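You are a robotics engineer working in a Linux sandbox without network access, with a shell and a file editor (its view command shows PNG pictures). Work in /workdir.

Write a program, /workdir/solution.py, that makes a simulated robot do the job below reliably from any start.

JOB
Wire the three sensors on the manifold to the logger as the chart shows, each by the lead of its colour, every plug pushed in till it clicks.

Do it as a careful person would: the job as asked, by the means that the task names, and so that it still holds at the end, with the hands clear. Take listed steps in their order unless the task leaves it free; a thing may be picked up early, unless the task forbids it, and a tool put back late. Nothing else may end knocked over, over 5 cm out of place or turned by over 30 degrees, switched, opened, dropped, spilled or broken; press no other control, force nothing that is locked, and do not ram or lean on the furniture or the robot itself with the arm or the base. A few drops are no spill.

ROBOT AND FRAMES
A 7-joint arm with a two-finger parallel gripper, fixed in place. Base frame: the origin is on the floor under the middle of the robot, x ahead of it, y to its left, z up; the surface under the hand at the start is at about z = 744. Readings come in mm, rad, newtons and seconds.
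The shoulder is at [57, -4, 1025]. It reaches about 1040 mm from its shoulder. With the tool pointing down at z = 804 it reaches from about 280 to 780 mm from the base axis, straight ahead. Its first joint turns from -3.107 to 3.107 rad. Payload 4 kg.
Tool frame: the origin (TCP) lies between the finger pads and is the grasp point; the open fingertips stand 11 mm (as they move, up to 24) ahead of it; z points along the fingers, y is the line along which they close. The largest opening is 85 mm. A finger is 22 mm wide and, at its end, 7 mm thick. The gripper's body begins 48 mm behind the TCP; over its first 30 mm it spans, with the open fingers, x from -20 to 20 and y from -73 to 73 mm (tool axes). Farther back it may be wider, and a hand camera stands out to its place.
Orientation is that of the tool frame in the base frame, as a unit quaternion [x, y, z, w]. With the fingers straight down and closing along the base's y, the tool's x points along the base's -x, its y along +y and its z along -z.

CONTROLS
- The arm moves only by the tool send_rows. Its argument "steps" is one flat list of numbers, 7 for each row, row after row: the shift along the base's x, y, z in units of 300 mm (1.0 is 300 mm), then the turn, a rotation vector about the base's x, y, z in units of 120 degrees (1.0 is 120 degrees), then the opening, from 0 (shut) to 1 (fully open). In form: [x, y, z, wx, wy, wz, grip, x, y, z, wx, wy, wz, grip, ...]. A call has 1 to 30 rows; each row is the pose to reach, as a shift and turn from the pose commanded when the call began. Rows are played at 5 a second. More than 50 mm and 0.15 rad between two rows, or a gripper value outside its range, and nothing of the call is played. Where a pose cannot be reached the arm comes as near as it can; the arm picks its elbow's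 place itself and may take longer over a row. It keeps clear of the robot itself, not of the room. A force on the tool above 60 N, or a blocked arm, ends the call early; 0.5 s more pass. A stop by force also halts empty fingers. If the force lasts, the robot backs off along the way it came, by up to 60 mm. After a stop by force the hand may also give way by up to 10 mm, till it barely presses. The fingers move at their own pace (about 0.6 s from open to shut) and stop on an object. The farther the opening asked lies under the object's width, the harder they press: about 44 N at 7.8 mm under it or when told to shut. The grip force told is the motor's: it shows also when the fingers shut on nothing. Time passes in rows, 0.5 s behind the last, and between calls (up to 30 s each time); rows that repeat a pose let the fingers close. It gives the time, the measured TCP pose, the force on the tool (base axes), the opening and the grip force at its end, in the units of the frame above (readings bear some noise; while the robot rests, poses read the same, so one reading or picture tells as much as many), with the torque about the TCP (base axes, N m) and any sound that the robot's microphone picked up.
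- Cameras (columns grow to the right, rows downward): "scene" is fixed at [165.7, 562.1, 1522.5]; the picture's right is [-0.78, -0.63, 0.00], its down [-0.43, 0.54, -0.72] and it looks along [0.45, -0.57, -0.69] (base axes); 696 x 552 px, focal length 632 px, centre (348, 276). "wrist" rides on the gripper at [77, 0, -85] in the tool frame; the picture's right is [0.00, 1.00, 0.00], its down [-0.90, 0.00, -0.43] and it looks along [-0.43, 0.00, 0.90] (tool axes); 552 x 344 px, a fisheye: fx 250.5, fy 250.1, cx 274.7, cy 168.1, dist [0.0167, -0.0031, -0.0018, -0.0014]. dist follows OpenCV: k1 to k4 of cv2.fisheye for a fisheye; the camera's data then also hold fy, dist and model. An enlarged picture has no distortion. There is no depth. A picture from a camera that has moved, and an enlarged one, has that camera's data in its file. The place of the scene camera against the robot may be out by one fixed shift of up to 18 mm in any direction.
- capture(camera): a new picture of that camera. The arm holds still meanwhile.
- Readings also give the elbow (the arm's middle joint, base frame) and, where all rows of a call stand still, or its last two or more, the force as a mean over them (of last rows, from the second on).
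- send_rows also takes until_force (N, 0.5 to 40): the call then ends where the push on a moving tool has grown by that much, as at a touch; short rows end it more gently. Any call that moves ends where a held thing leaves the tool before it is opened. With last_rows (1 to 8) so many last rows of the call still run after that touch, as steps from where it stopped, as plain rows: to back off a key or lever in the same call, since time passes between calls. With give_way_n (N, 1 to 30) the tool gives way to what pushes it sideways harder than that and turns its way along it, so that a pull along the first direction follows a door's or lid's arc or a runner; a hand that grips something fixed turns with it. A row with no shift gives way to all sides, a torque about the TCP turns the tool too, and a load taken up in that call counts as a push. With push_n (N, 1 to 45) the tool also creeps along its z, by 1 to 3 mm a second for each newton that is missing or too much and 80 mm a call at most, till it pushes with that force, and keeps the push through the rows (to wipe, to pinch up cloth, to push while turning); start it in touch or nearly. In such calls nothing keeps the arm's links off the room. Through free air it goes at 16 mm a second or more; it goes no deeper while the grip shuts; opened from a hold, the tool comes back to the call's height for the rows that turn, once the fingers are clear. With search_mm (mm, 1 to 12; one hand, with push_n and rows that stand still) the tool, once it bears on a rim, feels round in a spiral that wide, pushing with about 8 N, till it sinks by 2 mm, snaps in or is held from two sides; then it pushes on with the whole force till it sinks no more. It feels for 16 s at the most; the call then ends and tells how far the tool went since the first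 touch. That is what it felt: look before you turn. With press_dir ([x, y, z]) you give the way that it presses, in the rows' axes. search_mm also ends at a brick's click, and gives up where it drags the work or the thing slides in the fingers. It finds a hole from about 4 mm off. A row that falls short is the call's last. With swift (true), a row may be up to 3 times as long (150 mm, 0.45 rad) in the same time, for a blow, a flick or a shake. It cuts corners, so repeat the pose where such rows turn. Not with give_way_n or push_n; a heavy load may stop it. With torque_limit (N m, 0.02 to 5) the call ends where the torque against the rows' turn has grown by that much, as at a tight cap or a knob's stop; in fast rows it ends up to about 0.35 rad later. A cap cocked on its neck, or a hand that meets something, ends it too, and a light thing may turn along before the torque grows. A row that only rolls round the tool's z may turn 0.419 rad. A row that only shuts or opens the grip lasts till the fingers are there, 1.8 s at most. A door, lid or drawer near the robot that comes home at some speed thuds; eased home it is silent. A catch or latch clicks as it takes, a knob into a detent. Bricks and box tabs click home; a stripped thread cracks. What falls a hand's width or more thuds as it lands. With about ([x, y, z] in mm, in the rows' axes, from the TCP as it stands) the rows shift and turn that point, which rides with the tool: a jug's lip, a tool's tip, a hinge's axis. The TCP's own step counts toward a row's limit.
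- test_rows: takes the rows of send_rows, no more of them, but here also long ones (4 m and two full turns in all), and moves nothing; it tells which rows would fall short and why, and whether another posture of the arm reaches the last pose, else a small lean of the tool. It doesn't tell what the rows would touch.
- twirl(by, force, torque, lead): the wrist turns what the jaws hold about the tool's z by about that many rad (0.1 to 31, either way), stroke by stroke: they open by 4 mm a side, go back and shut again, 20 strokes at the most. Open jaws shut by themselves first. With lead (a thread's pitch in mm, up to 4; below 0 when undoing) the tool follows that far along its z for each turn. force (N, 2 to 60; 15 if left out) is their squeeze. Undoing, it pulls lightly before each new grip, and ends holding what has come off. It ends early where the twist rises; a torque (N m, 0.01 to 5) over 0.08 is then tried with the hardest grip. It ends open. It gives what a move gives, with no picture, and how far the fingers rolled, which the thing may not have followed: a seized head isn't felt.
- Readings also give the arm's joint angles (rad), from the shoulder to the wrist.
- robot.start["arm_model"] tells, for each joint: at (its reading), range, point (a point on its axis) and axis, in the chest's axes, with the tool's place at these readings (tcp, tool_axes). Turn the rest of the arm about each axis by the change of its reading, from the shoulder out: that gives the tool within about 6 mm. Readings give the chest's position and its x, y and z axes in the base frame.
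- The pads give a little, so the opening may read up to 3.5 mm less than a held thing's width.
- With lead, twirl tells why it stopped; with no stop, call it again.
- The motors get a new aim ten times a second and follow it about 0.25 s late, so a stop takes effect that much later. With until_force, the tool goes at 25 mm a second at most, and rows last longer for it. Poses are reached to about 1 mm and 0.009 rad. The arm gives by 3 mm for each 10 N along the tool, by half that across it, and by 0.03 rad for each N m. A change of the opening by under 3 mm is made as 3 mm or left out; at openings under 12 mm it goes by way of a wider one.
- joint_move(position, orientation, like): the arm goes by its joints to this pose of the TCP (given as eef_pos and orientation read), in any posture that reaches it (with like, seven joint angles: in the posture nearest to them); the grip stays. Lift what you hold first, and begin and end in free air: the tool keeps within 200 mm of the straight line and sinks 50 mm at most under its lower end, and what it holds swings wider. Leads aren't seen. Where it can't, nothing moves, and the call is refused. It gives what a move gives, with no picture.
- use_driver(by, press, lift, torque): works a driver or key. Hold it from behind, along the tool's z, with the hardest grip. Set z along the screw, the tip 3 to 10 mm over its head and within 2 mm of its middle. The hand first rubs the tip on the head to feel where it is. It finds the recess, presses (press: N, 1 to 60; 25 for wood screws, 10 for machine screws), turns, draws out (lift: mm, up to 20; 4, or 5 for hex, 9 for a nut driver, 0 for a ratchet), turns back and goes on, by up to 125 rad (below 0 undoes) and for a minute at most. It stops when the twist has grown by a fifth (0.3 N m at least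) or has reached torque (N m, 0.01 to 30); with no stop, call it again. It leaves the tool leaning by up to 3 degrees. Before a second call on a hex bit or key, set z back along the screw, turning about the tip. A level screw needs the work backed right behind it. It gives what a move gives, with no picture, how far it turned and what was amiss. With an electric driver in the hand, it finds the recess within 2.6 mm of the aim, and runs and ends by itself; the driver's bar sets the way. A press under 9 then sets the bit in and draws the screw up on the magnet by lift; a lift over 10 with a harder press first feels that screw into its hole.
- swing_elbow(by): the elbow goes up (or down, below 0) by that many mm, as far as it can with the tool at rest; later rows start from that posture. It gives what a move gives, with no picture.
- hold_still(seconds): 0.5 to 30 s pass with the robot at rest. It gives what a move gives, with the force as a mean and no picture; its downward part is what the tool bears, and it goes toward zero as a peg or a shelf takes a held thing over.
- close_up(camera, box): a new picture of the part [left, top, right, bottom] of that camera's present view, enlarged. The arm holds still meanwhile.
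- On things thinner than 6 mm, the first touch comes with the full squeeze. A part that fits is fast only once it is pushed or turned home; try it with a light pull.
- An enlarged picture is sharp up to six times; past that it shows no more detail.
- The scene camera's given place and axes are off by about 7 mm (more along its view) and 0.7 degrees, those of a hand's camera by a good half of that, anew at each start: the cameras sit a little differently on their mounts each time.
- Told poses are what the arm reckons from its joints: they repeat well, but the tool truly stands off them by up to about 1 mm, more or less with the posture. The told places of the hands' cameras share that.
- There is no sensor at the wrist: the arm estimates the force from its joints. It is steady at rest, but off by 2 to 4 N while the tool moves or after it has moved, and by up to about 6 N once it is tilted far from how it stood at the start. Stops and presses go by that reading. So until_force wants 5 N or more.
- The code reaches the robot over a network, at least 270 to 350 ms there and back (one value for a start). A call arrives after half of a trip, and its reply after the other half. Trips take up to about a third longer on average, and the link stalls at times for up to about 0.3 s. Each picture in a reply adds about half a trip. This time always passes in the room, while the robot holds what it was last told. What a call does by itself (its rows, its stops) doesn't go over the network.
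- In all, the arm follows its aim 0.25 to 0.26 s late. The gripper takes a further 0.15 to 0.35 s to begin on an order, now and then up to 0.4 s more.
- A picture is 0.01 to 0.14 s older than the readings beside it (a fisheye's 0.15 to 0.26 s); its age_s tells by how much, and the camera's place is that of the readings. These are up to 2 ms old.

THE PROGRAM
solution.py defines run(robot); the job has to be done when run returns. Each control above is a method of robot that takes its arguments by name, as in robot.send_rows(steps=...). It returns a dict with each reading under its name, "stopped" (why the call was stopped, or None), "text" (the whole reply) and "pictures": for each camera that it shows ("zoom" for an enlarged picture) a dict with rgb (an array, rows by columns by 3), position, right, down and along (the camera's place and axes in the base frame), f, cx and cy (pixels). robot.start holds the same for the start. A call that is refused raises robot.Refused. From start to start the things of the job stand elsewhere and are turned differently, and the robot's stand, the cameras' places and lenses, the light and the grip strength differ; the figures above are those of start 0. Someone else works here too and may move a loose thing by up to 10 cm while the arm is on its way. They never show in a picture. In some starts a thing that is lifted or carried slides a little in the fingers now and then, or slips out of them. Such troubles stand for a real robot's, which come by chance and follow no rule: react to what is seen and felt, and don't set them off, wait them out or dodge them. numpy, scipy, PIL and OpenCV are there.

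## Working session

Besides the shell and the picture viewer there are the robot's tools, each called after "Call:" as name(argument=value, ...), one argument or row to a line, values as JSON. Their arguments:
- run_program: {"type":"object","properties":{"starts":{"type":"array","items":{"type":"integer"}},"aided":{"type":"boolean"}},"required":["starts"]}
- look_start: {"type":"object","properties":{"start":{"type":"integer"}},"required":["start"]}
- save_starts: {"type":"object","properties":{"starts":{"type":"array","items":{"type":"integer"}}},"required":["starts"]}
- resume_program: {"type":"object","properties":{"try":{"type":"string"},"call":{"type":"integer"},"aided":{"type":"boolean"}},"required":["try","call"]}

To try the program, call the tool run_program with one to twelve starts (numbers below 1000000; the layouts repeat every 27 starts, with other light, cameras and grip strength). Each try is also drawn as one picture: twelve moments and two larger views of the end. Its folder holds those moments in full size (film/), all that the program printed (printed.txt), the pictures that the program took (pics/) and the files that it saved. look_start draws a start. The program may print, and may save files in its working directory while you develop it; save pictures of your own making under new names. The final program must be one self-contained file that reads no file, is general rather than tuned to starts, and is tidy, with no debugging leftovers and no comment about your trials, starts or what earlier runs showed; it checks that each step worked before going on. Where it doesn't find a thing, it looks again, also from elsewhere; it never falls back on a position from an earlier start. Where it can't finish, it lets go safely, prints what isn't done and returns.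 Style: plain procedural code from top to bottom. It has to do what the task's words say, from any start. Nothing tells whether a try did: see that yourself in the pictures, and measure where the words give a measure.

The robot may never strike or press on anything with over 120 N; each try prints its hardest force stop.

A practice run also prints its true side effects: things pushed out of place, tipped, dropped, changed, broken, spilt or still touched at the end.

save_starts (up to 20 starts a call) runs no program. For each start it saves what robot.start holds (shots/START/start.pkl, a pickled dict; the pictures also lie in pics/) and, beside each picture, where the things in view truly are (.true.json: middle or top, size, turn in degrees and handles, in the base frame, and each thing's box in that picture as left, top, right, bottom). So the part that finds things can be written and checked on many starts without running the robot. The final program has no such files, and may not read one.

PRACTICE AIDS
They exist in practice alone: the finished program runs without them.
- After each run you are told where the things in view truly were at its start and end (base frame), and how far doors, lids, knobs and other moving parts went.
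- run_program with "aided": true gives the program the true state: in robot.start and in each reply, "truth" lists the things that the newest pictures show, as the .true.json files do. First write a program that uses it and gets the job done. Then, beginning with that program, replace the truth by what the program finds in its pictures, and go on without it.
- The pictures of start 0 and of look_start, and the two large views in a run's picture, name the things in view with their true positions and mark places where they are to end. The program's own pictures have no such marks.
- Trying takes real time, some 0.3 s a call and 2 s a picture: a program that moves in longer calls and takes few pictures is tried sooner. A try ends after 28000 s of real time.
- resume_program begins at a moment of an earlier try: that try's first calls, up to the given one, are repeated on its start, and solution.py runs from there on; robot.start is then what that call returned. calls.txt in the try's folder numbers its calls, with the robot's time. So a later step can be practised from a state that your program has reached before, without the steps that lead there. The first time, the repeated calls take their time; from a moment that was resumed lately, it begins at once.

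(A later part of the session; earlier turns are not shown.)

```bash
cd /workdir && sed -n 860,1250p solution.py
```

```text
    plug = fit_plug([picture], {**plug, "picture": picture}, (6, 6, 1.5, 0.02, 0.04, 0.3, 0.03))
    return plug if plug["fit"] > 0.45 else None


def measure_plug(arm, plug, sockets):
    """A second look, from over the grip, tells how high the plug lies. None if it has moved."""
    grip = plan_grip(plug, sockets)
    move(arm, grip["pos"] + UP * 90, grip["rot"])
    picture = zoom(arm, plug["at"], 40)
    both = fit_plug([plug["picture"], picture], plug, (3, 3, 3, 0.04, 0.08, 0.1, 0.03))
    plug = fit_plug([picture], both, (2, 2, 0.02, 0.01, 0.01, 0.05, 0.03), reaches=(2, 1.2, 0.8))
    return plug if plug["fit"] > 0.5 and np.linalg.norm(plug["at"] - both["at"]) < 2 else None


def close_in(arm, grip):
    """Lower the open hand into a grip and shut it there. False if it met something on the way."""
    arm["grip"] = grip["opening"] / FULL_OPENING
    move(arm, grip["pos"] + UP * 40, grip["rot"], step=20)
    if move(arm, grip["pos"], grip["rot"], step=5, until_force=7)["stopped"]:
        move(arm, arm["pos"] + UP * 0.7)
    if np.linalg.norm(arm["pos"] - grip["pos"]) > 4.5:
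        return False
    set_opening(arm, 0)
    return True


def let_go(arm):
    """Open the fingers a little and raise the hand clear. A cord that has caught on a finger is
    slackened and twisted off."""
    if arm["grip"] == 0:
        set_opening(arm, arm["opening"] + 16)
    top, rot = arm["pos"] + UP * np.clip(CLEAR_HEIGHT - arm["pos"][2], 0, 140), arm["rot"]
    for force, turn in ((9, 0.6), (9, -0.6), (12, 1.1), (12, -1.1), (18, 0), (25, 0)):
        if arm["pos"][2] > top[2] - 10 or not move(arm, top, step=5, until_force=force)["stopped"]:
            return
        move(arm, arm["pos"] + unit(arm["force"] + [0, 0, -0.01]) * 8, step=8)
        if arm["pos"][2] > top[2] - 90:
            move(arm, arm["pos"], Rotation.from_euler("z", turn) * rot, until_force=force)


def holds(arm, plug):
    """Whether the fingers stand as far apart as the plug is wide."""
    return -4.0 < arm["opening"] - PLUGS[plug["kind"]]["width"] * plug["size"] < 2.0


def take_plug(arm, plug, sockets):
    """Measure and grip a plug. Returns its pose in the tool frame, or None if it isn't well held."""
    plug = measure_plug(arm, plug, sockets)
    if plug is None:
        return None
    grip = plan_grip(plug, sockets)
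    if not close_in(arm, grip):
        return None
    if not holds(arm, plug):
        return None
    held = in_tool(arm, {**plug, "rot": Rotation.from_euler("z", grip["heading"])})
    guess = in_base(arm, {**held, "at": held["at"] * [1, 0, 1]})
    # One picture doesn't tell size from distance. The fingers gauge a flat plug; a round one
    # sinks into the pads, so it is taken to lie as high as it was measured.
    leeway = (4, 0.7, 0.3, 0.02, 0.03, 0.03, 0.02)
    if plug["kind"] == "flat":
        guess["size"], leeway = 1.01 * arm["opening"] / PLUGS["flat"]["width"], (4, 0.7, 1.0, 0.02, 0.05, 0.03, 0.004)
    seen = fit_plug([zoom(arm, guess["at"], 32)], guess, leeway)
    return in_tool(arm, seen) if seen["fit"] > 0.4 else None


# ---------------------------------------------------------------- carrying and plugging in

def carry(arm, held, at, heading, **options):
    """Bring the held plug to a place, level and pointing along a heading. False if it was stopped."""
    rot = Rotation.from_euler("z", heading) * held["rot"].inv()
    return not move(arm, at - rot.apply(held["at"]), rot, **options)["stopped"]


def carry_over(arm, held, place, heading, sockets):
    """Lift the held plug over the leads and bring it above a place, clear of the fixtures.
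    False if it slipped out or its cord caught on something."""
    plug, forward = in_base(arm, held), ahead(heading)
    limit = min(socket["at"] @ forward for socket in sockets) - 62
    start, end = (np.array([x, y, sockets[0]["at"][2] + 22]) for x, y, _ in (plug["at"], place))
    stops = [(start, plug_heading(plug))]
    stops += [(point - forward * max(0.0, point @ forward - limit), heading) for point in (start, end)]
    return all(carry(arm, held, *stop, step=20, until_force=15) and holds(arm, held) for stop in stops)


def lower_to_bench(arm, held, sockets):
    lying = sockets[0]["at"][2] - SOCKET_HEIGHT + PLUGS[held["kind"]]["height"] / 2
    if arm["opening"] > 8:
        move(arm, arm["pos"] + UP * (lying + 1.5 - in_base(arm, held)["at"][2]), step=5, until_force=7)


def before(socket, plug, gap):
    """Where a plug's middle is when its tip stands a gap before a socket."""
    return socket["at"] - ahead(socket["heading"]) * (PLUGS[plug["kind"]]["tip"] * plug["size"] + gap)


def tip_offset(arm, held, socket):
    """Where the held plug's tip is against a socket's mouth: inward, to the left and up."""
    tip = on_plug(in_base(arm, held), [PLUGS[held["kind"]]["tip"], 0, 0])
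    return Rotation.from_euler("z", -socket["heading"]).apply(tip - socket["at"])


def sight_held(arm, held):
    """See whether the plug has slid in the fingers. None if it can't be plugged in as it sits."""
    guess = in_base(arm, held)
    pictures = [zoom(arm, guess["at"], 32)]
    seen = fit_plug(pictures, guess, (4, 0.5, 0.2, 0.01, 0.01, 0.02, 0.002))
    if np.linalg.norm(seen["at"] - guess["at"]) > 1.2 or seen["fit"] < held["fit"] - 0.15:
        tries = [fit_plug(pictures, shifted(guess, np.array([0, 0, drop, 0, pitch, 0, 0])),
                          (4, 0.5, 3, 0.01, 0.2, 0.02, 0.002)) for drop in (0, -5) for pitch in (0, 0.25, -0.25)]
        seen = max(tries, key=lambda plug: plug["fit"])
        if seen["fit"] < min(0.6, held["fit"] - 0.05):
            return None
    held = in_tool(arm, seen)
    axis = held["rot"].apply([1, 0, 0])
    room = PLUGS[held["kind"]]["shoulder"] * held["size"] - (FINGER_CORNER - held["at"]) @ axis
    return held if room > 2.0 and -0.1 < axis[2] < 0.62 else None


def push_straight(arm, heading, straight, force, wiggle=0):
    """Push, while the hand gives way sideways and turns back straight. A plug binds under a side
    load that is too small to read, so a wiggle leads the hand round a spiral and back."""
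    forward, sways = ahead(heading), np.zeros((6, 3))
    if wiggle:
        radii = np.interp(np.arange(29), (0, 21, 26), (0, wiggle, 0))
        angles = np.interp(np.arange(29), (0, 21), (0, 4.5 * np.pi))
        sways = np.outer(0.7 * radii * np.cos(angles), left(heading)) + np.outer(radii * np.sin(angles), UP)
    relief = 0.35 * (arm["force"] - forward * (arm["force"] @ forward))
    press(arm, forward, force, relief + sways, np.clip((straight * arm["rot"].inv()).as_rotvec(), -0.03, 0.03))


def push_home(arm, held, socket, pushes):
    """Push a plug that has entered its socket, harder each time, till it snaps. Then ease off."""
    heading, opening, entry = socket["heading"], arm["opening"], tip_offset(arm, held, socket)
    straight = Rotation.from_euler("z", heading) * held["rot"].inv()
    for force, wiggle in pushes:
        drift = tip_offset(arm, held, socket) - entry
        if arm["snapped"] or drift[0] > 7 or np.linalg.norm(drift[1:]) > 4 or arm["opening"] < max(2, opening - 4):
            break
        push_straight(arm, heading, straight, force, wiggle)
    for force in (*np.arange(-arm["force"] @ ahead(heading) - 13, 6, -13).clip(max=40), 1):
        push_straight(arm, heading, straight, force)


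def enter_socket(arm, held, socket):
    """Bring the plug's tip against the socket and feel it in. True if it went in."""
    heading, arm["snapped"] = socket["heading"], False
    carry(arm, held, before(socket, held, 8), heading, step=10)
    carry(arm, held, before(socket, held, 5), heading)
    carry(arm, held, before(socket, held, -4), heading, step=1.5, until_force=6)
    if not holds(arm, held):
        return False
    press(arm, ahead(heading), 12)
    depth = tip_offset(arm, held, socket)[0]
    if not arm["snapped"] and depth < 4.5:
        press(arm, ahead(heading), 14, search_mm=5)
    if arm["snapped"] or tip_offset(arm, held, socket)[0] > min(3.0, depth + 3.5):
        return True
    press(arm, ahead(heading), 1)
    return False


def plug_in(arm, held, socket):
    """Line the held plug up with the socket ahead of it and push it in. True if it entered."""
    carry(arm, held, before(socket, held, 30), socket["heading"], step=15)
    share_wrist_load(arm)
    for _ in range(3):
        held = sight_held(arm, held) if holds(arm, held) else None
        if held is None:
            return False
        if enter_socket(arm, held, socket):
            push_home(arm, held, socket, PUSHES_BY_THE_SIDES)
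            return True
        move(arm, arm["pos"] - ahead(socket["heading"]) * 35, step=8)
    return False


def plug_in_socket(picture, name, socket):
    """The plug, if a picture shows it in its socket, with how far it stands out of home."""
    home = socket["at"] - ahead(socket["heading"]) * PLUGS[name[1]]["shoulder"] * socket["size"]
    guess = {"colour": name[0], "kind": name[1], "size": socket["size"], "at": home,
             "rot": Rotation.from_euler("z", socket["heading"]), "picture": picture}
    fits = [fit_plug([picture], {**guess, "at": home - ahead(socket["heading"]) * out},
                     (5, 1.0, 0.5, 0.02, 0.04, 0.04, 0.01)) for out in (0, 4, 8)]
    plug = max(fits, key=lambda fit: fit["fit"])
    return {**plug, "out": (home - plug["at"]) @ ahead(socket["heading"])} if plug["fit"] > 0.5 else None


def look_at_socket(arm, name, socket):
    aim_camera(arm, socket["at"], socket["heading"], 0.25, 270, tilt=0.1)
    return plug_in_socket(zoom(arm, socket["at"] - ahead(socket["heading"]) * 18, 42), name, socket)


def draw_out(arm, heading):
    """Pull lightly on the held tail, and lay the plug down if it comes. False if it is fast."""
    if move(arm, arm["pos"] - ahead(heading) * 15, step=2, until_force=10)["stopped"]:
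        return False
    move(arm, arm["pos"] - ahead(heading) * 45, tool_rotation(heading, 0.4), step=10, until_force=15)
    move(arm, arm["pos"] - UP * 12, step=4, until_force=7)
    return True


def push_from_behind(arm, plug, socket):
    """Shut the fingers on the tail of a plug that sits loose in its socket, and push on its back,
    where they can't slide. True if it is home; else it is drawn out for a new start."""
    rot = tool_rotation(socket["heading"], 0.8)
    pos = on_plug(plug, [PLUG_BACK - 2.5, 0, 0]) - rot.apply(FINGER_CORNER)
    arm["snapped"] = home = False
    move(arm, pos + UP * 90, rot)
    if close_in(arm, {"pos": pos, "rot": rot, "opening": 28.0}):
        held = in_tool(arm, {**plug, "rot": Rotation.from_euler("z", socket["heading"])})
        share_wrist_load(arm)
        push_home(arm, held, socket, PUSHES_FROM_BEHIND)
        home = arm["snapped"] or not draw_out(arm, socket["heading"])
    let_go(arm)
    return home


def outward_of(socket, sockets):
    """The way along a socket's row that leads away from the other row."""
    across = left(socket["heading"])
    return across * np.sign(sum((socket["at"] - s["at"]) @ across for s in sockets if s["kind"] != socket["kind"]))


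def free_spot(plug, socket, sockets, aside):
    """A place for a plug on the bench before a socket, so far outward of it, and clear of other plugs."""
    spots = [socket["at"] + outward_of(socket, sockets) * (aside + more) - ahead(socket["heading"]) * out
             for more in (0, 45) for out in (85, 70, 105, 130)]
    return max(spots, key=lambda spot: min([62, *(np.linalg.norm((spot - p["at"])[:2]) for p in plug["others"])]))


def connect(arm, plug, socket, sockets):
    """Take a plug from the bench and plug it in; else lay it on a free spot. True if it snapped."""
    held, entered = take_plug(arm, plug, sockets), False
    if held is not None:
        arrived = carry_over(arm, held, before(socket, held, 30), socket["heading"], sockets)
        entered = arrived and plug_in(arm, held, socket)
        if arrived and not entered and holds(arm, held):
            carry_over(arm, held, free_spot(plug, socket, sockets, 0), socket["heading"], sockets)
        if not entered:
            lower_to_bench(arm, held, sockets)
    let_go(arm)
    return entered and arm["snapped"]


def lay_aside(arm, plug, socket, sockets, aside):
    """Take a plug that is in the way and lay it down so far outward of a socket. True if it got there."""
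    held, arrived = take_plug(arm, plug, sockets), False
    if held is not None:
        arrived = carry_over(arm, held, free_spot(plug, socket, sockets, aside), socket["heading"], sockets)
        lower_to_bench(arm, held, sockets)
    let_go(arm)
    return arrived


def drag_clear(arm, plug, sockets):
    """Take a hemmed-in plug by its tail, draw it out, backward where there is room, and turn it
    toward the sockets."""
    pulls = []
    for turn in np.linspace(-np.pi, np.pi, 13):
        pull = -ahead(plug_heading(plug) + turn) * 65
        out = before_faces(plug["at"] + pull, sockets)
        crowding = sum(max(0.0, 55 - np.linalg.norm(plug["at"] + pull - other["at"])) for other in plug["others"])
        pulls.append((15 * abs(turn) + crowding + max(0.0, 70 - out) + 3 * max(0.0, out - 205), pull))
    pull = min(pulls, key=lambda entry: entry[0])[1]
    turn = np.clip(heading_of(ahead(sockets[0]["heading"] - plug_heading(plug))), -1.3, 1.3)
    grip = plan_grip(plug, sockets, by_tail=True)
    move(arm, grip["pos"] + UP * 130, grip["rot"])
    if close_in(arm, grip):
        move(arm, arm["pos"] + pull + UP * 4, step=10, until_force=8)
        move(arm, arm["pos"], Rotation.from_euler("z", turn) * arm["rot"], until_force=8)
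    let_go(arm)


# ---------------------------------------------------------------- the job

def find_rig(arm):
    """Find the leads, and from them the two rows of sockets behind them."""
    arm["mount_error"] = np.zeros(6)
    middle = middle_of_leads(arm["robot"].start["pictures"]["scene"])
    if middle is None:
        middle = ahead(heading_of(arm["pos"])) * 540 + UP * BENCH_GUESS
    free_the_wrist(arm, heading_of(middle))
    plugs = find_plugs(arm, middle, heading_of(middle), list(product(COLOURS, PLUGS)))
    if {kind for _, kind in plugs} != set(PLUGS):
        return None
    groups = {kind: np.mean([p["at"] for p in plugs.values() if p["kind"] == kind], 0) for kind in PLUGS}
    across = np.cross(groups["flat"] - groups["round"], UP)
    heading = heading_of(across * np.sign(across @ middle))
    place = groups["round"] * [1, 1, 0] + ahead(heading) * 105 + UP * (BENCH_GUESS + SOCKET_HEIGHT)
    logger, logger_sights = search_row(arm, "round", place, heading)
    if logger is None:
        return None
    heading = row_heading(logger)
    place = logger[1] + left(heading) * ((groups["flat"] - logger[1]) @ left(heading))
    sensors, sensor_sights = search_row(arm, "flat", place, heading)
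    if sensors is None:
        return None
    return measure_sockets(arm, {"round": logger, "flat": sensors}, logger_sights + sensor_sights)


def choose_plug(plugs, wiring, sockets, past):
    """The plug to take next, and how far outward of which socket to lay it if it is only in the way.
    The leads lie one round the other. They are wired from the innermost on, and outer plugs are
    first laid farther out, so that no cord is drawn over a plug that has yet to be taken."""
    places = {name: plugs.get(name, socket)["at"] for name, socket in wiring.items()}
    span = {colour: np.linalg.norm(places[colour, "flat"] - places[colour, "round"]) for colour in COLOURS}
    name, *others = sorted(plugs, key=lambda name: (len(past[name]) // 5, span[name[0]]))
    socket, depth = wiring[name], max(140.0, before_faces(places[name], sockets) + 70)
    outward, aside = outward_of(socket, sockets), 0
    for other in others:
        if (other[1] == name[1] and len(past[other]) < 3 and before_faces(places[other], sockets) < depth
                and -110 < (places[other] - socket["at"]) @ outward < aside + 42):
            name, aside = other, aside + 68
    return name, socket, aside


def work_on(arm, plug, socket, sockets, aside, past):
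    """Do the next step with a plug that lies on the bench, and tell what came of it."""
    plug = look_from_above(arm, plug, sockets)
    if plug is None:
        return "failed"
    if is_hemmed_in(plug, sockets, past):
        drag_clear(arm, plug, sockets)
        return "dragged"
    if aside:
        return "laid aside" if lay_aside(arm, plug, socket, sockets, aside) else "failed"
    socket["size"] = plug["size"]
    socket["filled"] = connect(arm, plug, socket, sockets)
    if not socket["filled"] and (loose := look_at_socket(arm, (plug["colour"], plug["kind"]), socket)):
        socket["filled"] = push_from_behind(arm, loose, socket)
    return "plugged in" if socket["filled"] else "failed"


def wire_up(arm, wiring, sockets):
    """Plug in the loose plugs one by one, looking at the bench anew for each step."""
    heading = sockets[0]["heading"]
    middle = np.mean([socket["at"] for socket in sockets], 0) - ahead(heading) * 125 - UP * SOCKET_HEIGHT
    past = {name: [] for name in wiring}
    while names := [name for name, socket in wiring.items() if not socket["filled"] and len(past[name]) < 10]:
        plugs = find_plugs(arm, middle, heading, names, sockets)
        if not plugs:
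            return
        name, socket, aside = choose_plug(plugs, wiring, sockets, past)
        plug = {**plugs[name], "others": [plugs[other] for other in plugs if other != name]}
        past[name].append(work_on(arm, plug, socket, sockets, aside, past[name]))


def check_wiring(arm, wiring, sockets):
    """See that each plug still sits home in its socket, and push home what has come loose."""
    for name, socket in sorted(wiring.items(), key=lambda item: heading_of(item[1]["at"])):
        plug = look_at_socket(arm, name, socket)
        if plug is None:
            socket["filled"] = False
        elif plug["out"] > 2.7 or not socket["filled"]:
            socket["filled"] = push_from_behind(arm, plug, socket)


def plan_wiring(arm):
    """The sockets, and the socket of each plug. Both are empty if they can't be made out."""
    for _ in range(2):
        sockets = find_rig(arm)
        if sockets is None:
            print("The leads and sockets were not found.")
            continue
        wiring = find_wiring(arm, sockets)
        if wiring is not None:
            return sockets, wiring
        print("The chart and the sockets' labels could not be read.")
    return [], {}


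def run(robot):
    arm, wiring = new_arm(robot), {}
    try:
        sockets, wiring = plan_wiring(arm)
        for _ in range(3):
            if all(socket["filled"] for socket in sockets):
                break
            wire_up(arm, wiring, sockets)
            check_wiring(arm, wiring, sockets)
    except robot.Refused as refusal:
        print(f"The work was broken off, as a call was refused: {refusal}")
        if arm["grip"] == 0:
            move(arm, arm["pos"] - UP * 60, step=5, until_force=7)
    let_go(arm)
    undone = [f"the {colour} lead's {kind} plug is not in" for colour, kind in product(COLOURS, PLUGS)
              if not (wiring and wiring[colour, kind]["filled"])]
    print("Not done: " + "; ".join(undone) if undone else "Done: all six plugs sit home as the chart shows.")
```

```bash
cd /workdir && cat > /tmp/steps.py <<'E'
import glob, itertools, hashlib
for d in sorted(glob.glob('runs/04[23]_*')):
    calls=[l.split()[3] for l in open(d+'/calls.txt') if len(l.split())>3]
    groups=[len(list(g)) for k,g in itertools.groupby(calls) if k=='close_up']
    s=''.join(map(str,groups))
    steps=[len(x) for x in s.split('3')]
    print(d, hashlib.md5(open(d+'/solution.py','rb').read()).hexdigest()[:6], s)
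E
python3 /tmp/steps.py; md5sum solution.py; ls runs/043_start5418/pics | head; ls runs/043_start5418/pics | wc -l
```

```text
runs/042_start1080 eafdfc 31333333333331311113111311113111131111311113111131111111111
runs/042_start1081 eafdfc 313333333333313111131111311113111311113111131111111111
runs/042_start1082 eafdfc 313333333333313111131111311113111311113111131111111111
runs/042_start1083 eafdfc 333333333333313111131111311113111311113111131111111111
runs/042_start1085 eafdfc 333333333333333313111131113111131111311113111131111111111
runs/042_start1086 eafdfc 3333333333333131111313111131111311113111131111111111
runs/042_start1089 eafdfc 31333333333331311113111131111311113111131111111111
runs/042_start1090 eafdfc 323333323333313111131111311113111311113111131111111111
runs/042_start1091 eafdfc 32333333333331311113111131111311113111131111111111
runs/042_start1092 eafdfc 323333333333313111131111311113111311113111131111111111
runs/042_start1093 eafdfc 31333333333331311113111131111311113111131111111111
runs/042_start1094 eafdfc 32333333333331311113111131111311113111131111111111
runs/043_start5415 eafdfc 313333333333313111131111311113111311113111131111111111
runs/043_start5416 eafdfc 313333333333313111131111311113111311113111131111111111
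runs/043_start5417 eafdfc 31333333333331311113111131111311131111311113111131111111111
runs/043_start5418 eafdfc 32333333333331313111131111311113111311113111131111111111
runs/043_start5419 eafdfc 3333333333333131111311131111311113111311113111131111111111
runs/043_start5420 eafdfc 323333323333313111131113111131111311113111131111111111
runs/043_start5421 eafdfc 3333333333333131111313111131111311113111131111111111
runs/043_start5422 eafdfc 32333333333331311113111131111311113111131111111111
runs/043_start5423 eafdfc 3233333233333131111311113111311113111311113111131111111111
runs/043_start5424 eafdfc 323333333333313111131111311113111311113111131111111111
runs/043_start5425 eafdfc 33333333333331311113111131111311113111131111111111
runs/043_start5426 eafdfc 333333333333313111131111311113111311113111131111111111
eafdfcc233eed5022991edab2cf82b77  solution.py
000_scene.json
000_scene.png
000_wrist.json
000_wrist.png
005_zoom.json
005_zoom.png
006_zoom.json
006_zoom.png
008_zoom.json
008_zoom.png
198
```

```bash
cd /workdir && cat > /tmp/steps.py <<'E'
import glob, itertools, os, cv2, numpy as np
rows=[]
for d in sorted(glob.glob('runs/04[23]_*')):
    calls=[(int(l.split()[0]),l.split()[3]) for l in open(d+'/calls.txt') if len(l.split())>3]
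    groups=[[c[0] for c in g] for k,g in itertools.groupby(calls,key=lambda c:c[1]) if k=='close_up']
    # skip the set-up: up to the chart picture
    i=next(k for k in range(8,len(groups)) if len(groups[k])==1)
    steps=[]
    for g in groups[i+1:]:
        if len(g)==3: steps.append([])
        elif steps: steps[-1]+=g
    steps[-1]=steps[-1][:-6]
    print(d,[len(s) for s in steps])
    for k,s in enumerate(steps):
        if len(s) not in (4,0):
            nxt=steps[k+1][:1] if k+1<len(steps) else []
            tiles=[cv2.resize(cv2.imread(f'{d}/pics/{n:03d}_zoom.png'),(230,230)) for n in s]
            tiles+=[np.zeros((230,230,3),np.uint8)]*(3-len(tiles))
            tiles+=[cv2.resize(cv2.imread(f'{d}/pics/{n:03d}_zoom.png'),(230,230)) for n in nxt]
            tiles=(tiles+[np.zeros((230,230,3),np.uint8)]*4)[:4]
            r=np.hstack(tiles); cv2.putText(r,f'{d[-4:]} step {k} calls {s}',(4,16),0,0.55,(255,255,255),2); rows.append(r)
if len(rows)%2: rows.append(np.zeros_like(rows[0]))
cv2.imwrite('/tmp/odd_steps.png',np.vstack([np.hstack(rows[k:k+2]) for k in range(0,len(rows),2)]))
E
python3 /tmp/steps.py
```

```text
runs/042_start1080 [4, 3, 4, 4, 4, 4, 4, 4][ WARN:0@0.008] global loadsave.cpp:275 findDecoder imread_('runs/042_start1080/pics/092_zoom.png'): can't open/read file: check file path/integrity
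Traceback (most recent call last):
  File "/tmp/steps.py", line 17, in <module>
    tiles=[cv2.resize(cv2.imread(f'{d}/pics/{n:03d}_zoom.png'),(230,230)) for n in s]
           ~~~~~~~~~~^^^^^^^^^^^^^^^^^^^^^^^^^^^^^^^^^^^^^^^^^^^^^^^^^^^^
cv2.error: OpenCV(4.12.0) /io/opencv/modules/imgproc/src/resize.cpp:4208: error: (-215:Assertion failed) !ssize.empty() in function 'resize'
```

```bash
cd /workdir && ls runs/042_start1080/pics | grep png | tr '\n' ' '; echo; grep close_up runs/042_start1080/calls.txt | cut -d' ' -f1 | tr '\n' ' '
```

```text
000_scene.png 000_wrist.png 005_zoom.png 006_zoom.png 008_zoom.png 010_zoom.png 013_zoom.png 014_zoom.png 015_zoom.png 017_zoom.png 018_zoom.png 019_zoom.png 022_zoom.png 023_zoom.png 024_zoom.png 026_zoom.png 027_zoom.png 028_zoom.png 031_zoom.png 032_zoom.png 033_zoom.png 035_zoom.png 036_zoom.png 038_zoom.png 040_zoom.png 041_zoom.png 043_zoom.png 045_zoom.png 046_zoom.png 047_zoom.png 050_zoom.png 051_zoom.png 052_zoom.png 054_zoom.png 055_zoom.png 056_zoom.png 059_zoom.png 060_zoom.png 061_zoom.png 063_zoom.png 067_zoom.png 069_zoom.png 070_zoom.png 072_zoom.png 075_zoom.png 080_zoom.png 088_zoom.png 106_zoom.png 107_zoom.png 108_zoom.png 111_zoom.png 113_zoom.png 118_zoom.png 128_zoom.png 129_zoom.png 130_zoom.png 132_zoom.png 135_zoom.png 139_zoom.png 147_zoom.png 161_zoom.png 162_zoom.png 163_zoom.png 165_zoom.png 167_zoom.png 172_zoom.png 178_zoom.png 195_zoom.png 196_zoom.png 197_zoom.png 200_zoom.png 202_zoom.png 206_zoom.png 212_zoom.png 228_zoom.png 229_zoom.png 230_zoom.png 232_zoom.png 234_zoom.png 238_zoom.png 247_zoom.png 264_zoom.png 265_zoom.png 266_zoom.png 268_zoom.png 270_zoom.png 274_zoom.png 280_zoom.png 282_zoom.png 283_zoom.png 284_zoom.png 286_zoom.png 288_zoom.png 292_zoom.png 298_zoom.png 313_zoom.png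 315_zoom.png 318_zoom.png 320_zoom.png 322_zoom.png 324_zoom.png 
4 5 6 8 10 11 12 14 15 16 18 19 20 22 23 24 26 27 28 30 31 32 34 35 36 38 39 40 42 43 44 46 47 48 50 51 52 54 57 58 59 61 63 67 74 88 89 90 92 94 98 106 107 108 110 112 116 123 134 135 136 138 140 144 149 164 165 166 168 170 174 179 193 194 195 197 199 203 211 226 227 228 230 232 236 241 243 244 245 247 249 253 258 272 274 276 278 280 282 
```

```bash
cd /workdir && cat > /tmp/steps.py <<'E'
import glob, itertools, os, cv2, numpy as np
rows=[]
for d in sorted(glob.glob('runs/04[23]_*')):
    calls=[(int(l.split()[0]),l.split()[3]) for l in open(d+'/calls.txt') if len(l.split())>3]
    cu=[c[0] for c in calls if c[1]=='close_up']
    pic=dict(zip(cu[::-1],sorted(glob.glob(d+'/pics/*_zoom.png'))[::-1]))
    groups=[[c[0] for c in g] for k,g in itertools.groupby(calls,key=lambda c:c[1]) if k=='close_up']
    i=next(k for k in range(8,len(groups)) if len(groups[k])==1)
    steps=[];starts=[]
    for g in groups[i+1:]:
        if len(g)==3: steps.append([]); starts.append(g[0])
        elif steps: steps[-1]+=g
    starts.append(steps[-1][-6]); steps[-1]=steps[-1][:-6]
    tags=['in' if len(s)==4 and starts[k+1]-s[-1]>7 else f'{len(s)}pics/{starts[k+1]-s[-1]}' if s else 'look' for k,s in enumerate(steps)]
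    print(d,len(cu),len(pic),tags)
    for k,s in enumerate(steps):
        if tags[k] not in ('in','look'):
            nxt=steps[k+1][:1] if k+1<len(steps) else []
            T=lambda n: cv2.resize(cv2.imread(pic[n]),(190,190))
            Z=np.zeros((190,190,3),np.uint8)
            tiles=([T(n) for n in s]+[Z]*4)[:4]+([T(n) for n in nxt] or [Z])
            r=np.hstack(tiles); cv2.putText(r,f'{d[-4:]} step {k} {tags[k]}',(4,16),0,0.55,(0,0,0),2); rows.append(r)
if len(rows)%2: rows.append(np.zeros_like(rows[0]))
cv2.imwrite('/tmp/odd_steps.png',np.vstack([np.hstack(rows[k:k+2]) for k in range(0,len(rows),2)]))
E
python3 /tmp/steps.py
```

```text
runs/042_start1080 99 99 ['in', '3pics/8', 'in', 'in', 'in', 'in', '4pics/2', 'in']
runs/042_start1081 92 92 ['in', 'in', 'in', '3pics/8', 'in', 'in', 'in']
runs/042_start1082 92 92 ['in', 'in', 'in', '3pics/8', 'in', 'in', 'in']
runs/042_start1083 94 94 ['in', 'in', 'in', '3pics/8', 'in', 'in', 'in']
runs/042_start1085 103 103 ['in', '3pics/8', 'in', 'in', 'in', 'in', 'in']
runs/042_start1086 92 92 ['in', '1pics/10', 'in', 'in', 'in', 'in', 'in']
runs/042_start1089 86 86 ['in', 'in', 'in', 'in', 'in', 'in']
runs/042_start1090 92 92 ['in', 'in', 'in', '3pics/8', 'in', 'in', 'in']
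runs/042_start1091 87 87 ['in', 'in', 'in', 'in', 'in', 'in']
runs/042_start1092 93 93 ['in', 'in', 'in', '3pics/8', 'in', 'in', 'in']
runs/042_start1093 86 86 ['in', 'in', 'in', 'in', 'in', 'in']
runs/042_start1094 87 87 ['in', 'in', 'in', 'in', 'in', 'in']
runs/043_start5415 92 92 ['in', 'in', 'in', '3pics/8', 'in', 'in', 'in']
runs/043_start5416 92 92 ['in', 'in', 'in', '3pics/8', 'in', 'in', 'in']
runs/043_start5417 99 99 ['in', 'in', 'in', '3pics/8', 'in', 'in', '4pics/2', 'in']
runs/043_start5418 97 97 ['1pics/10', 'in', 'in', 'in', '3pics/8', 'in', 'in', 'in']
runs/043_start5419 100 100 ['in', '3pics/8', 'in', 'in', '3pics/8', 'in', 'in', 'in']
runs/043_start5420 92 92 ['in', '3pics/8', 'in', 'in', 'in', 'in', 'in']
runs/043_start5421 92 92 ['in', '1pics/10', 'in', 'in', 'in', 'in', 'in']
runs/043_start5422 87 87 ['in', 'in', 'in', 'in', 'in', 'in']
runs/043_start5423 98 98 ['in', 'in', '3pics/8', 'in', '3pics/8', 'in', 'in', 'in']
runs/043_start5424 93 93 ['in', 'in', 'in', '3pics/8', 'in', 'in', 'in']
runs/043_start5425 88 88 ['in', 'in', 'in', 'in', 'in', 'in']
runs/043_start5426 94 94 ['in', 'in', 'in', '3pics/8', 'in', 'in', 'in']
```

View /tmp/odd_steps.png

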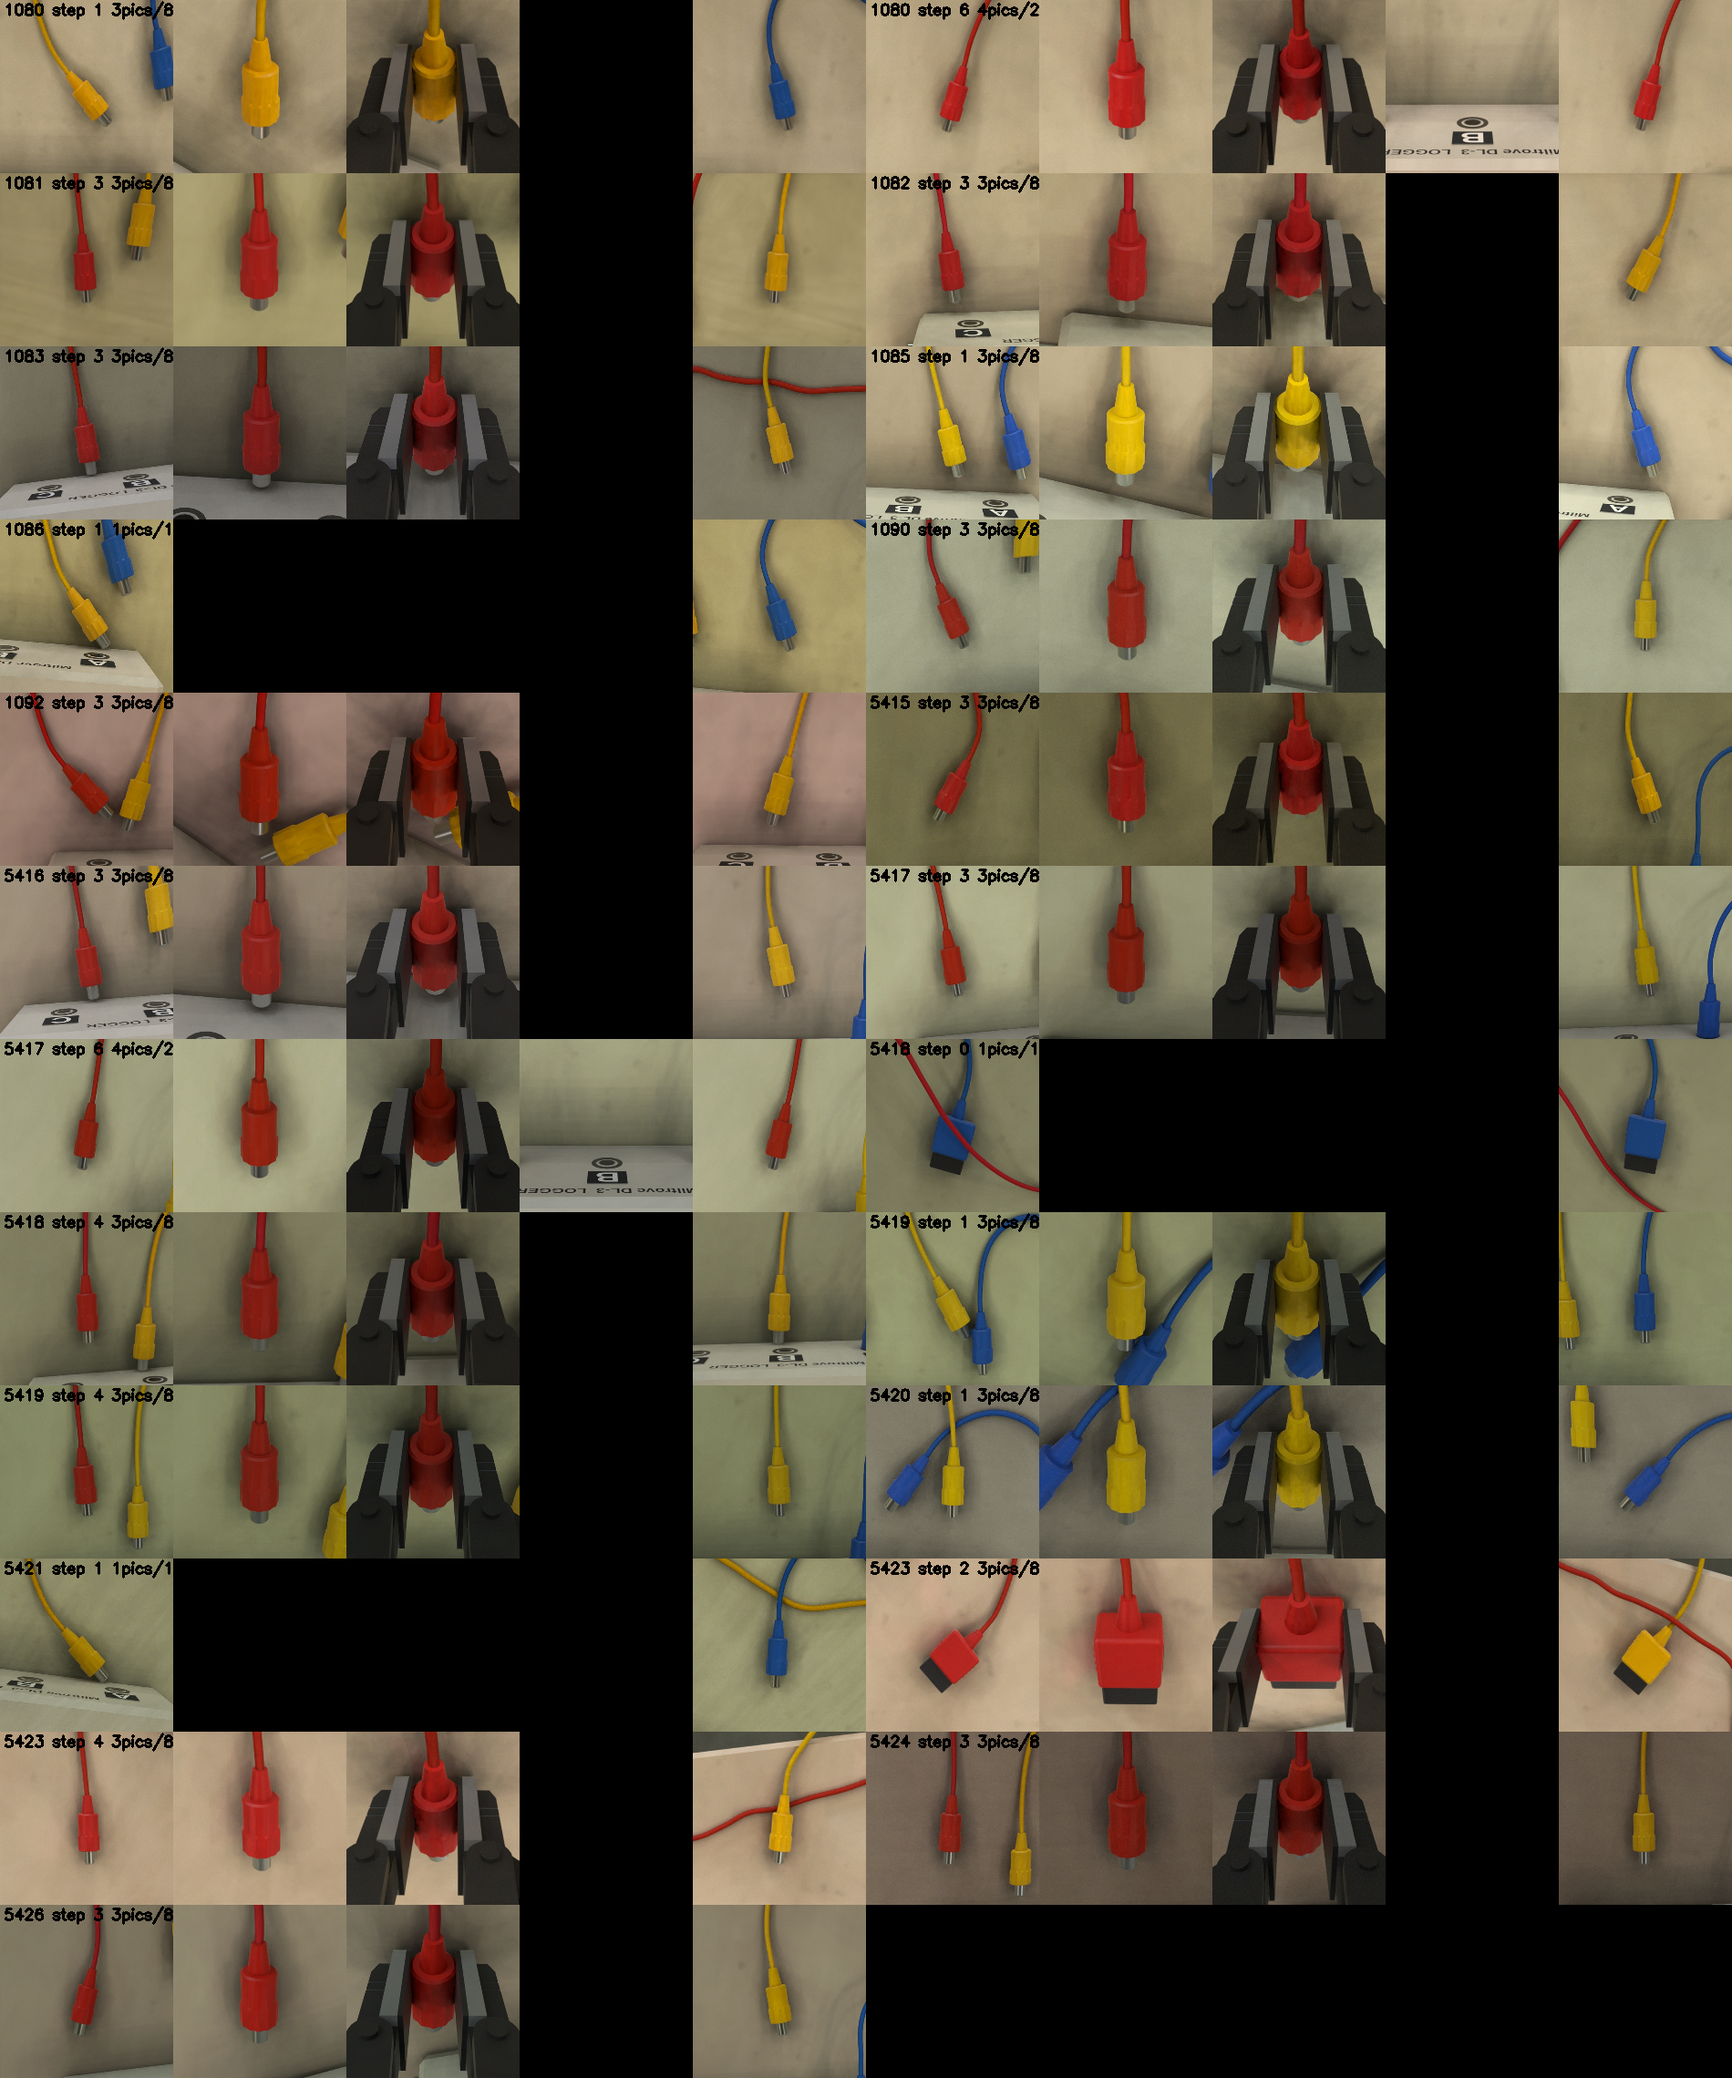

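```bash
cd /workdir && echo 1080; sed -n 232,259p runs/042_start1080/calls.txt | tr '\n' ';'; echo; echo 5417; tail -56 runs/043_start5417/calls.txt | head -32 | tr '\n' ';'; echo; md5sum solution.py; python3 -m py_compile solution.py && echo ok; rm -rf __pycache__
```

```text
1080
232 450.1 s close_up;233 452.0 s send_rows;234 454.6 s send_rows;235 456.0 s send_rows;236 456.3 s close_up;237 458.8 s send_rows;238 460.4 s send_rows;239 466.8 s send_rows;240 469.2 s send_rows;241 469.6 s close_up;242 472.4 s send_rows;243 472.7 s close_up;244 473.4 s close_up;245 474.0 s close_up;246 477.0 s send_rows;247 477.3 s close_up;248 479.2 s send_rows;249 479.6 s close_up;250 481.4 s send_rows;251 484.0 s send_rows;252 485.4 s send_rows;253 485.8 s close_up;254 489.0 s send_rows;255 490.8 s send_rows;256 498.0 s send_rows;257 499.5 s send_rows;258 500.0 s close_up;259 501.7 s send_rows;
5417
230 475.8 s send_rows;231 478.5 s swing_elbow;232 481.5 s send_rows;233 481.8 s close_up;234 482.5 s close_up;235 483.2 s close_up;236 486.6 s send_rows;237 487.0 s close_up;238 489.1 s send_rows;239 489.4 s close_up;240 491.3 s send_rows;241 493.9 s send_rows;242 495.5 s send_rows;243 495.9 s close_up;244 498.9 s send_rows;245 500.3 s send_rows;246 506.5 s send_rows;247 509.3 s send_rows;248 509.7 s close_up;249 513.2 s send_rows;250 513.6 s close_up;251 514.2 s close_up;252 514.9 s close_up;253 519.0 s send_rows;254 519.3 s close_up;255 522.3 s send_rows;256 522.6 s close_up;257 524.5 s send_rows;258 527.1 s send_rows;259 528.5 s send_rows;260 528.9 s close_up;261 532.2 s send_rows;
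eafdfcc233eed5022991edab2cf82b77  solution.py
ok
```

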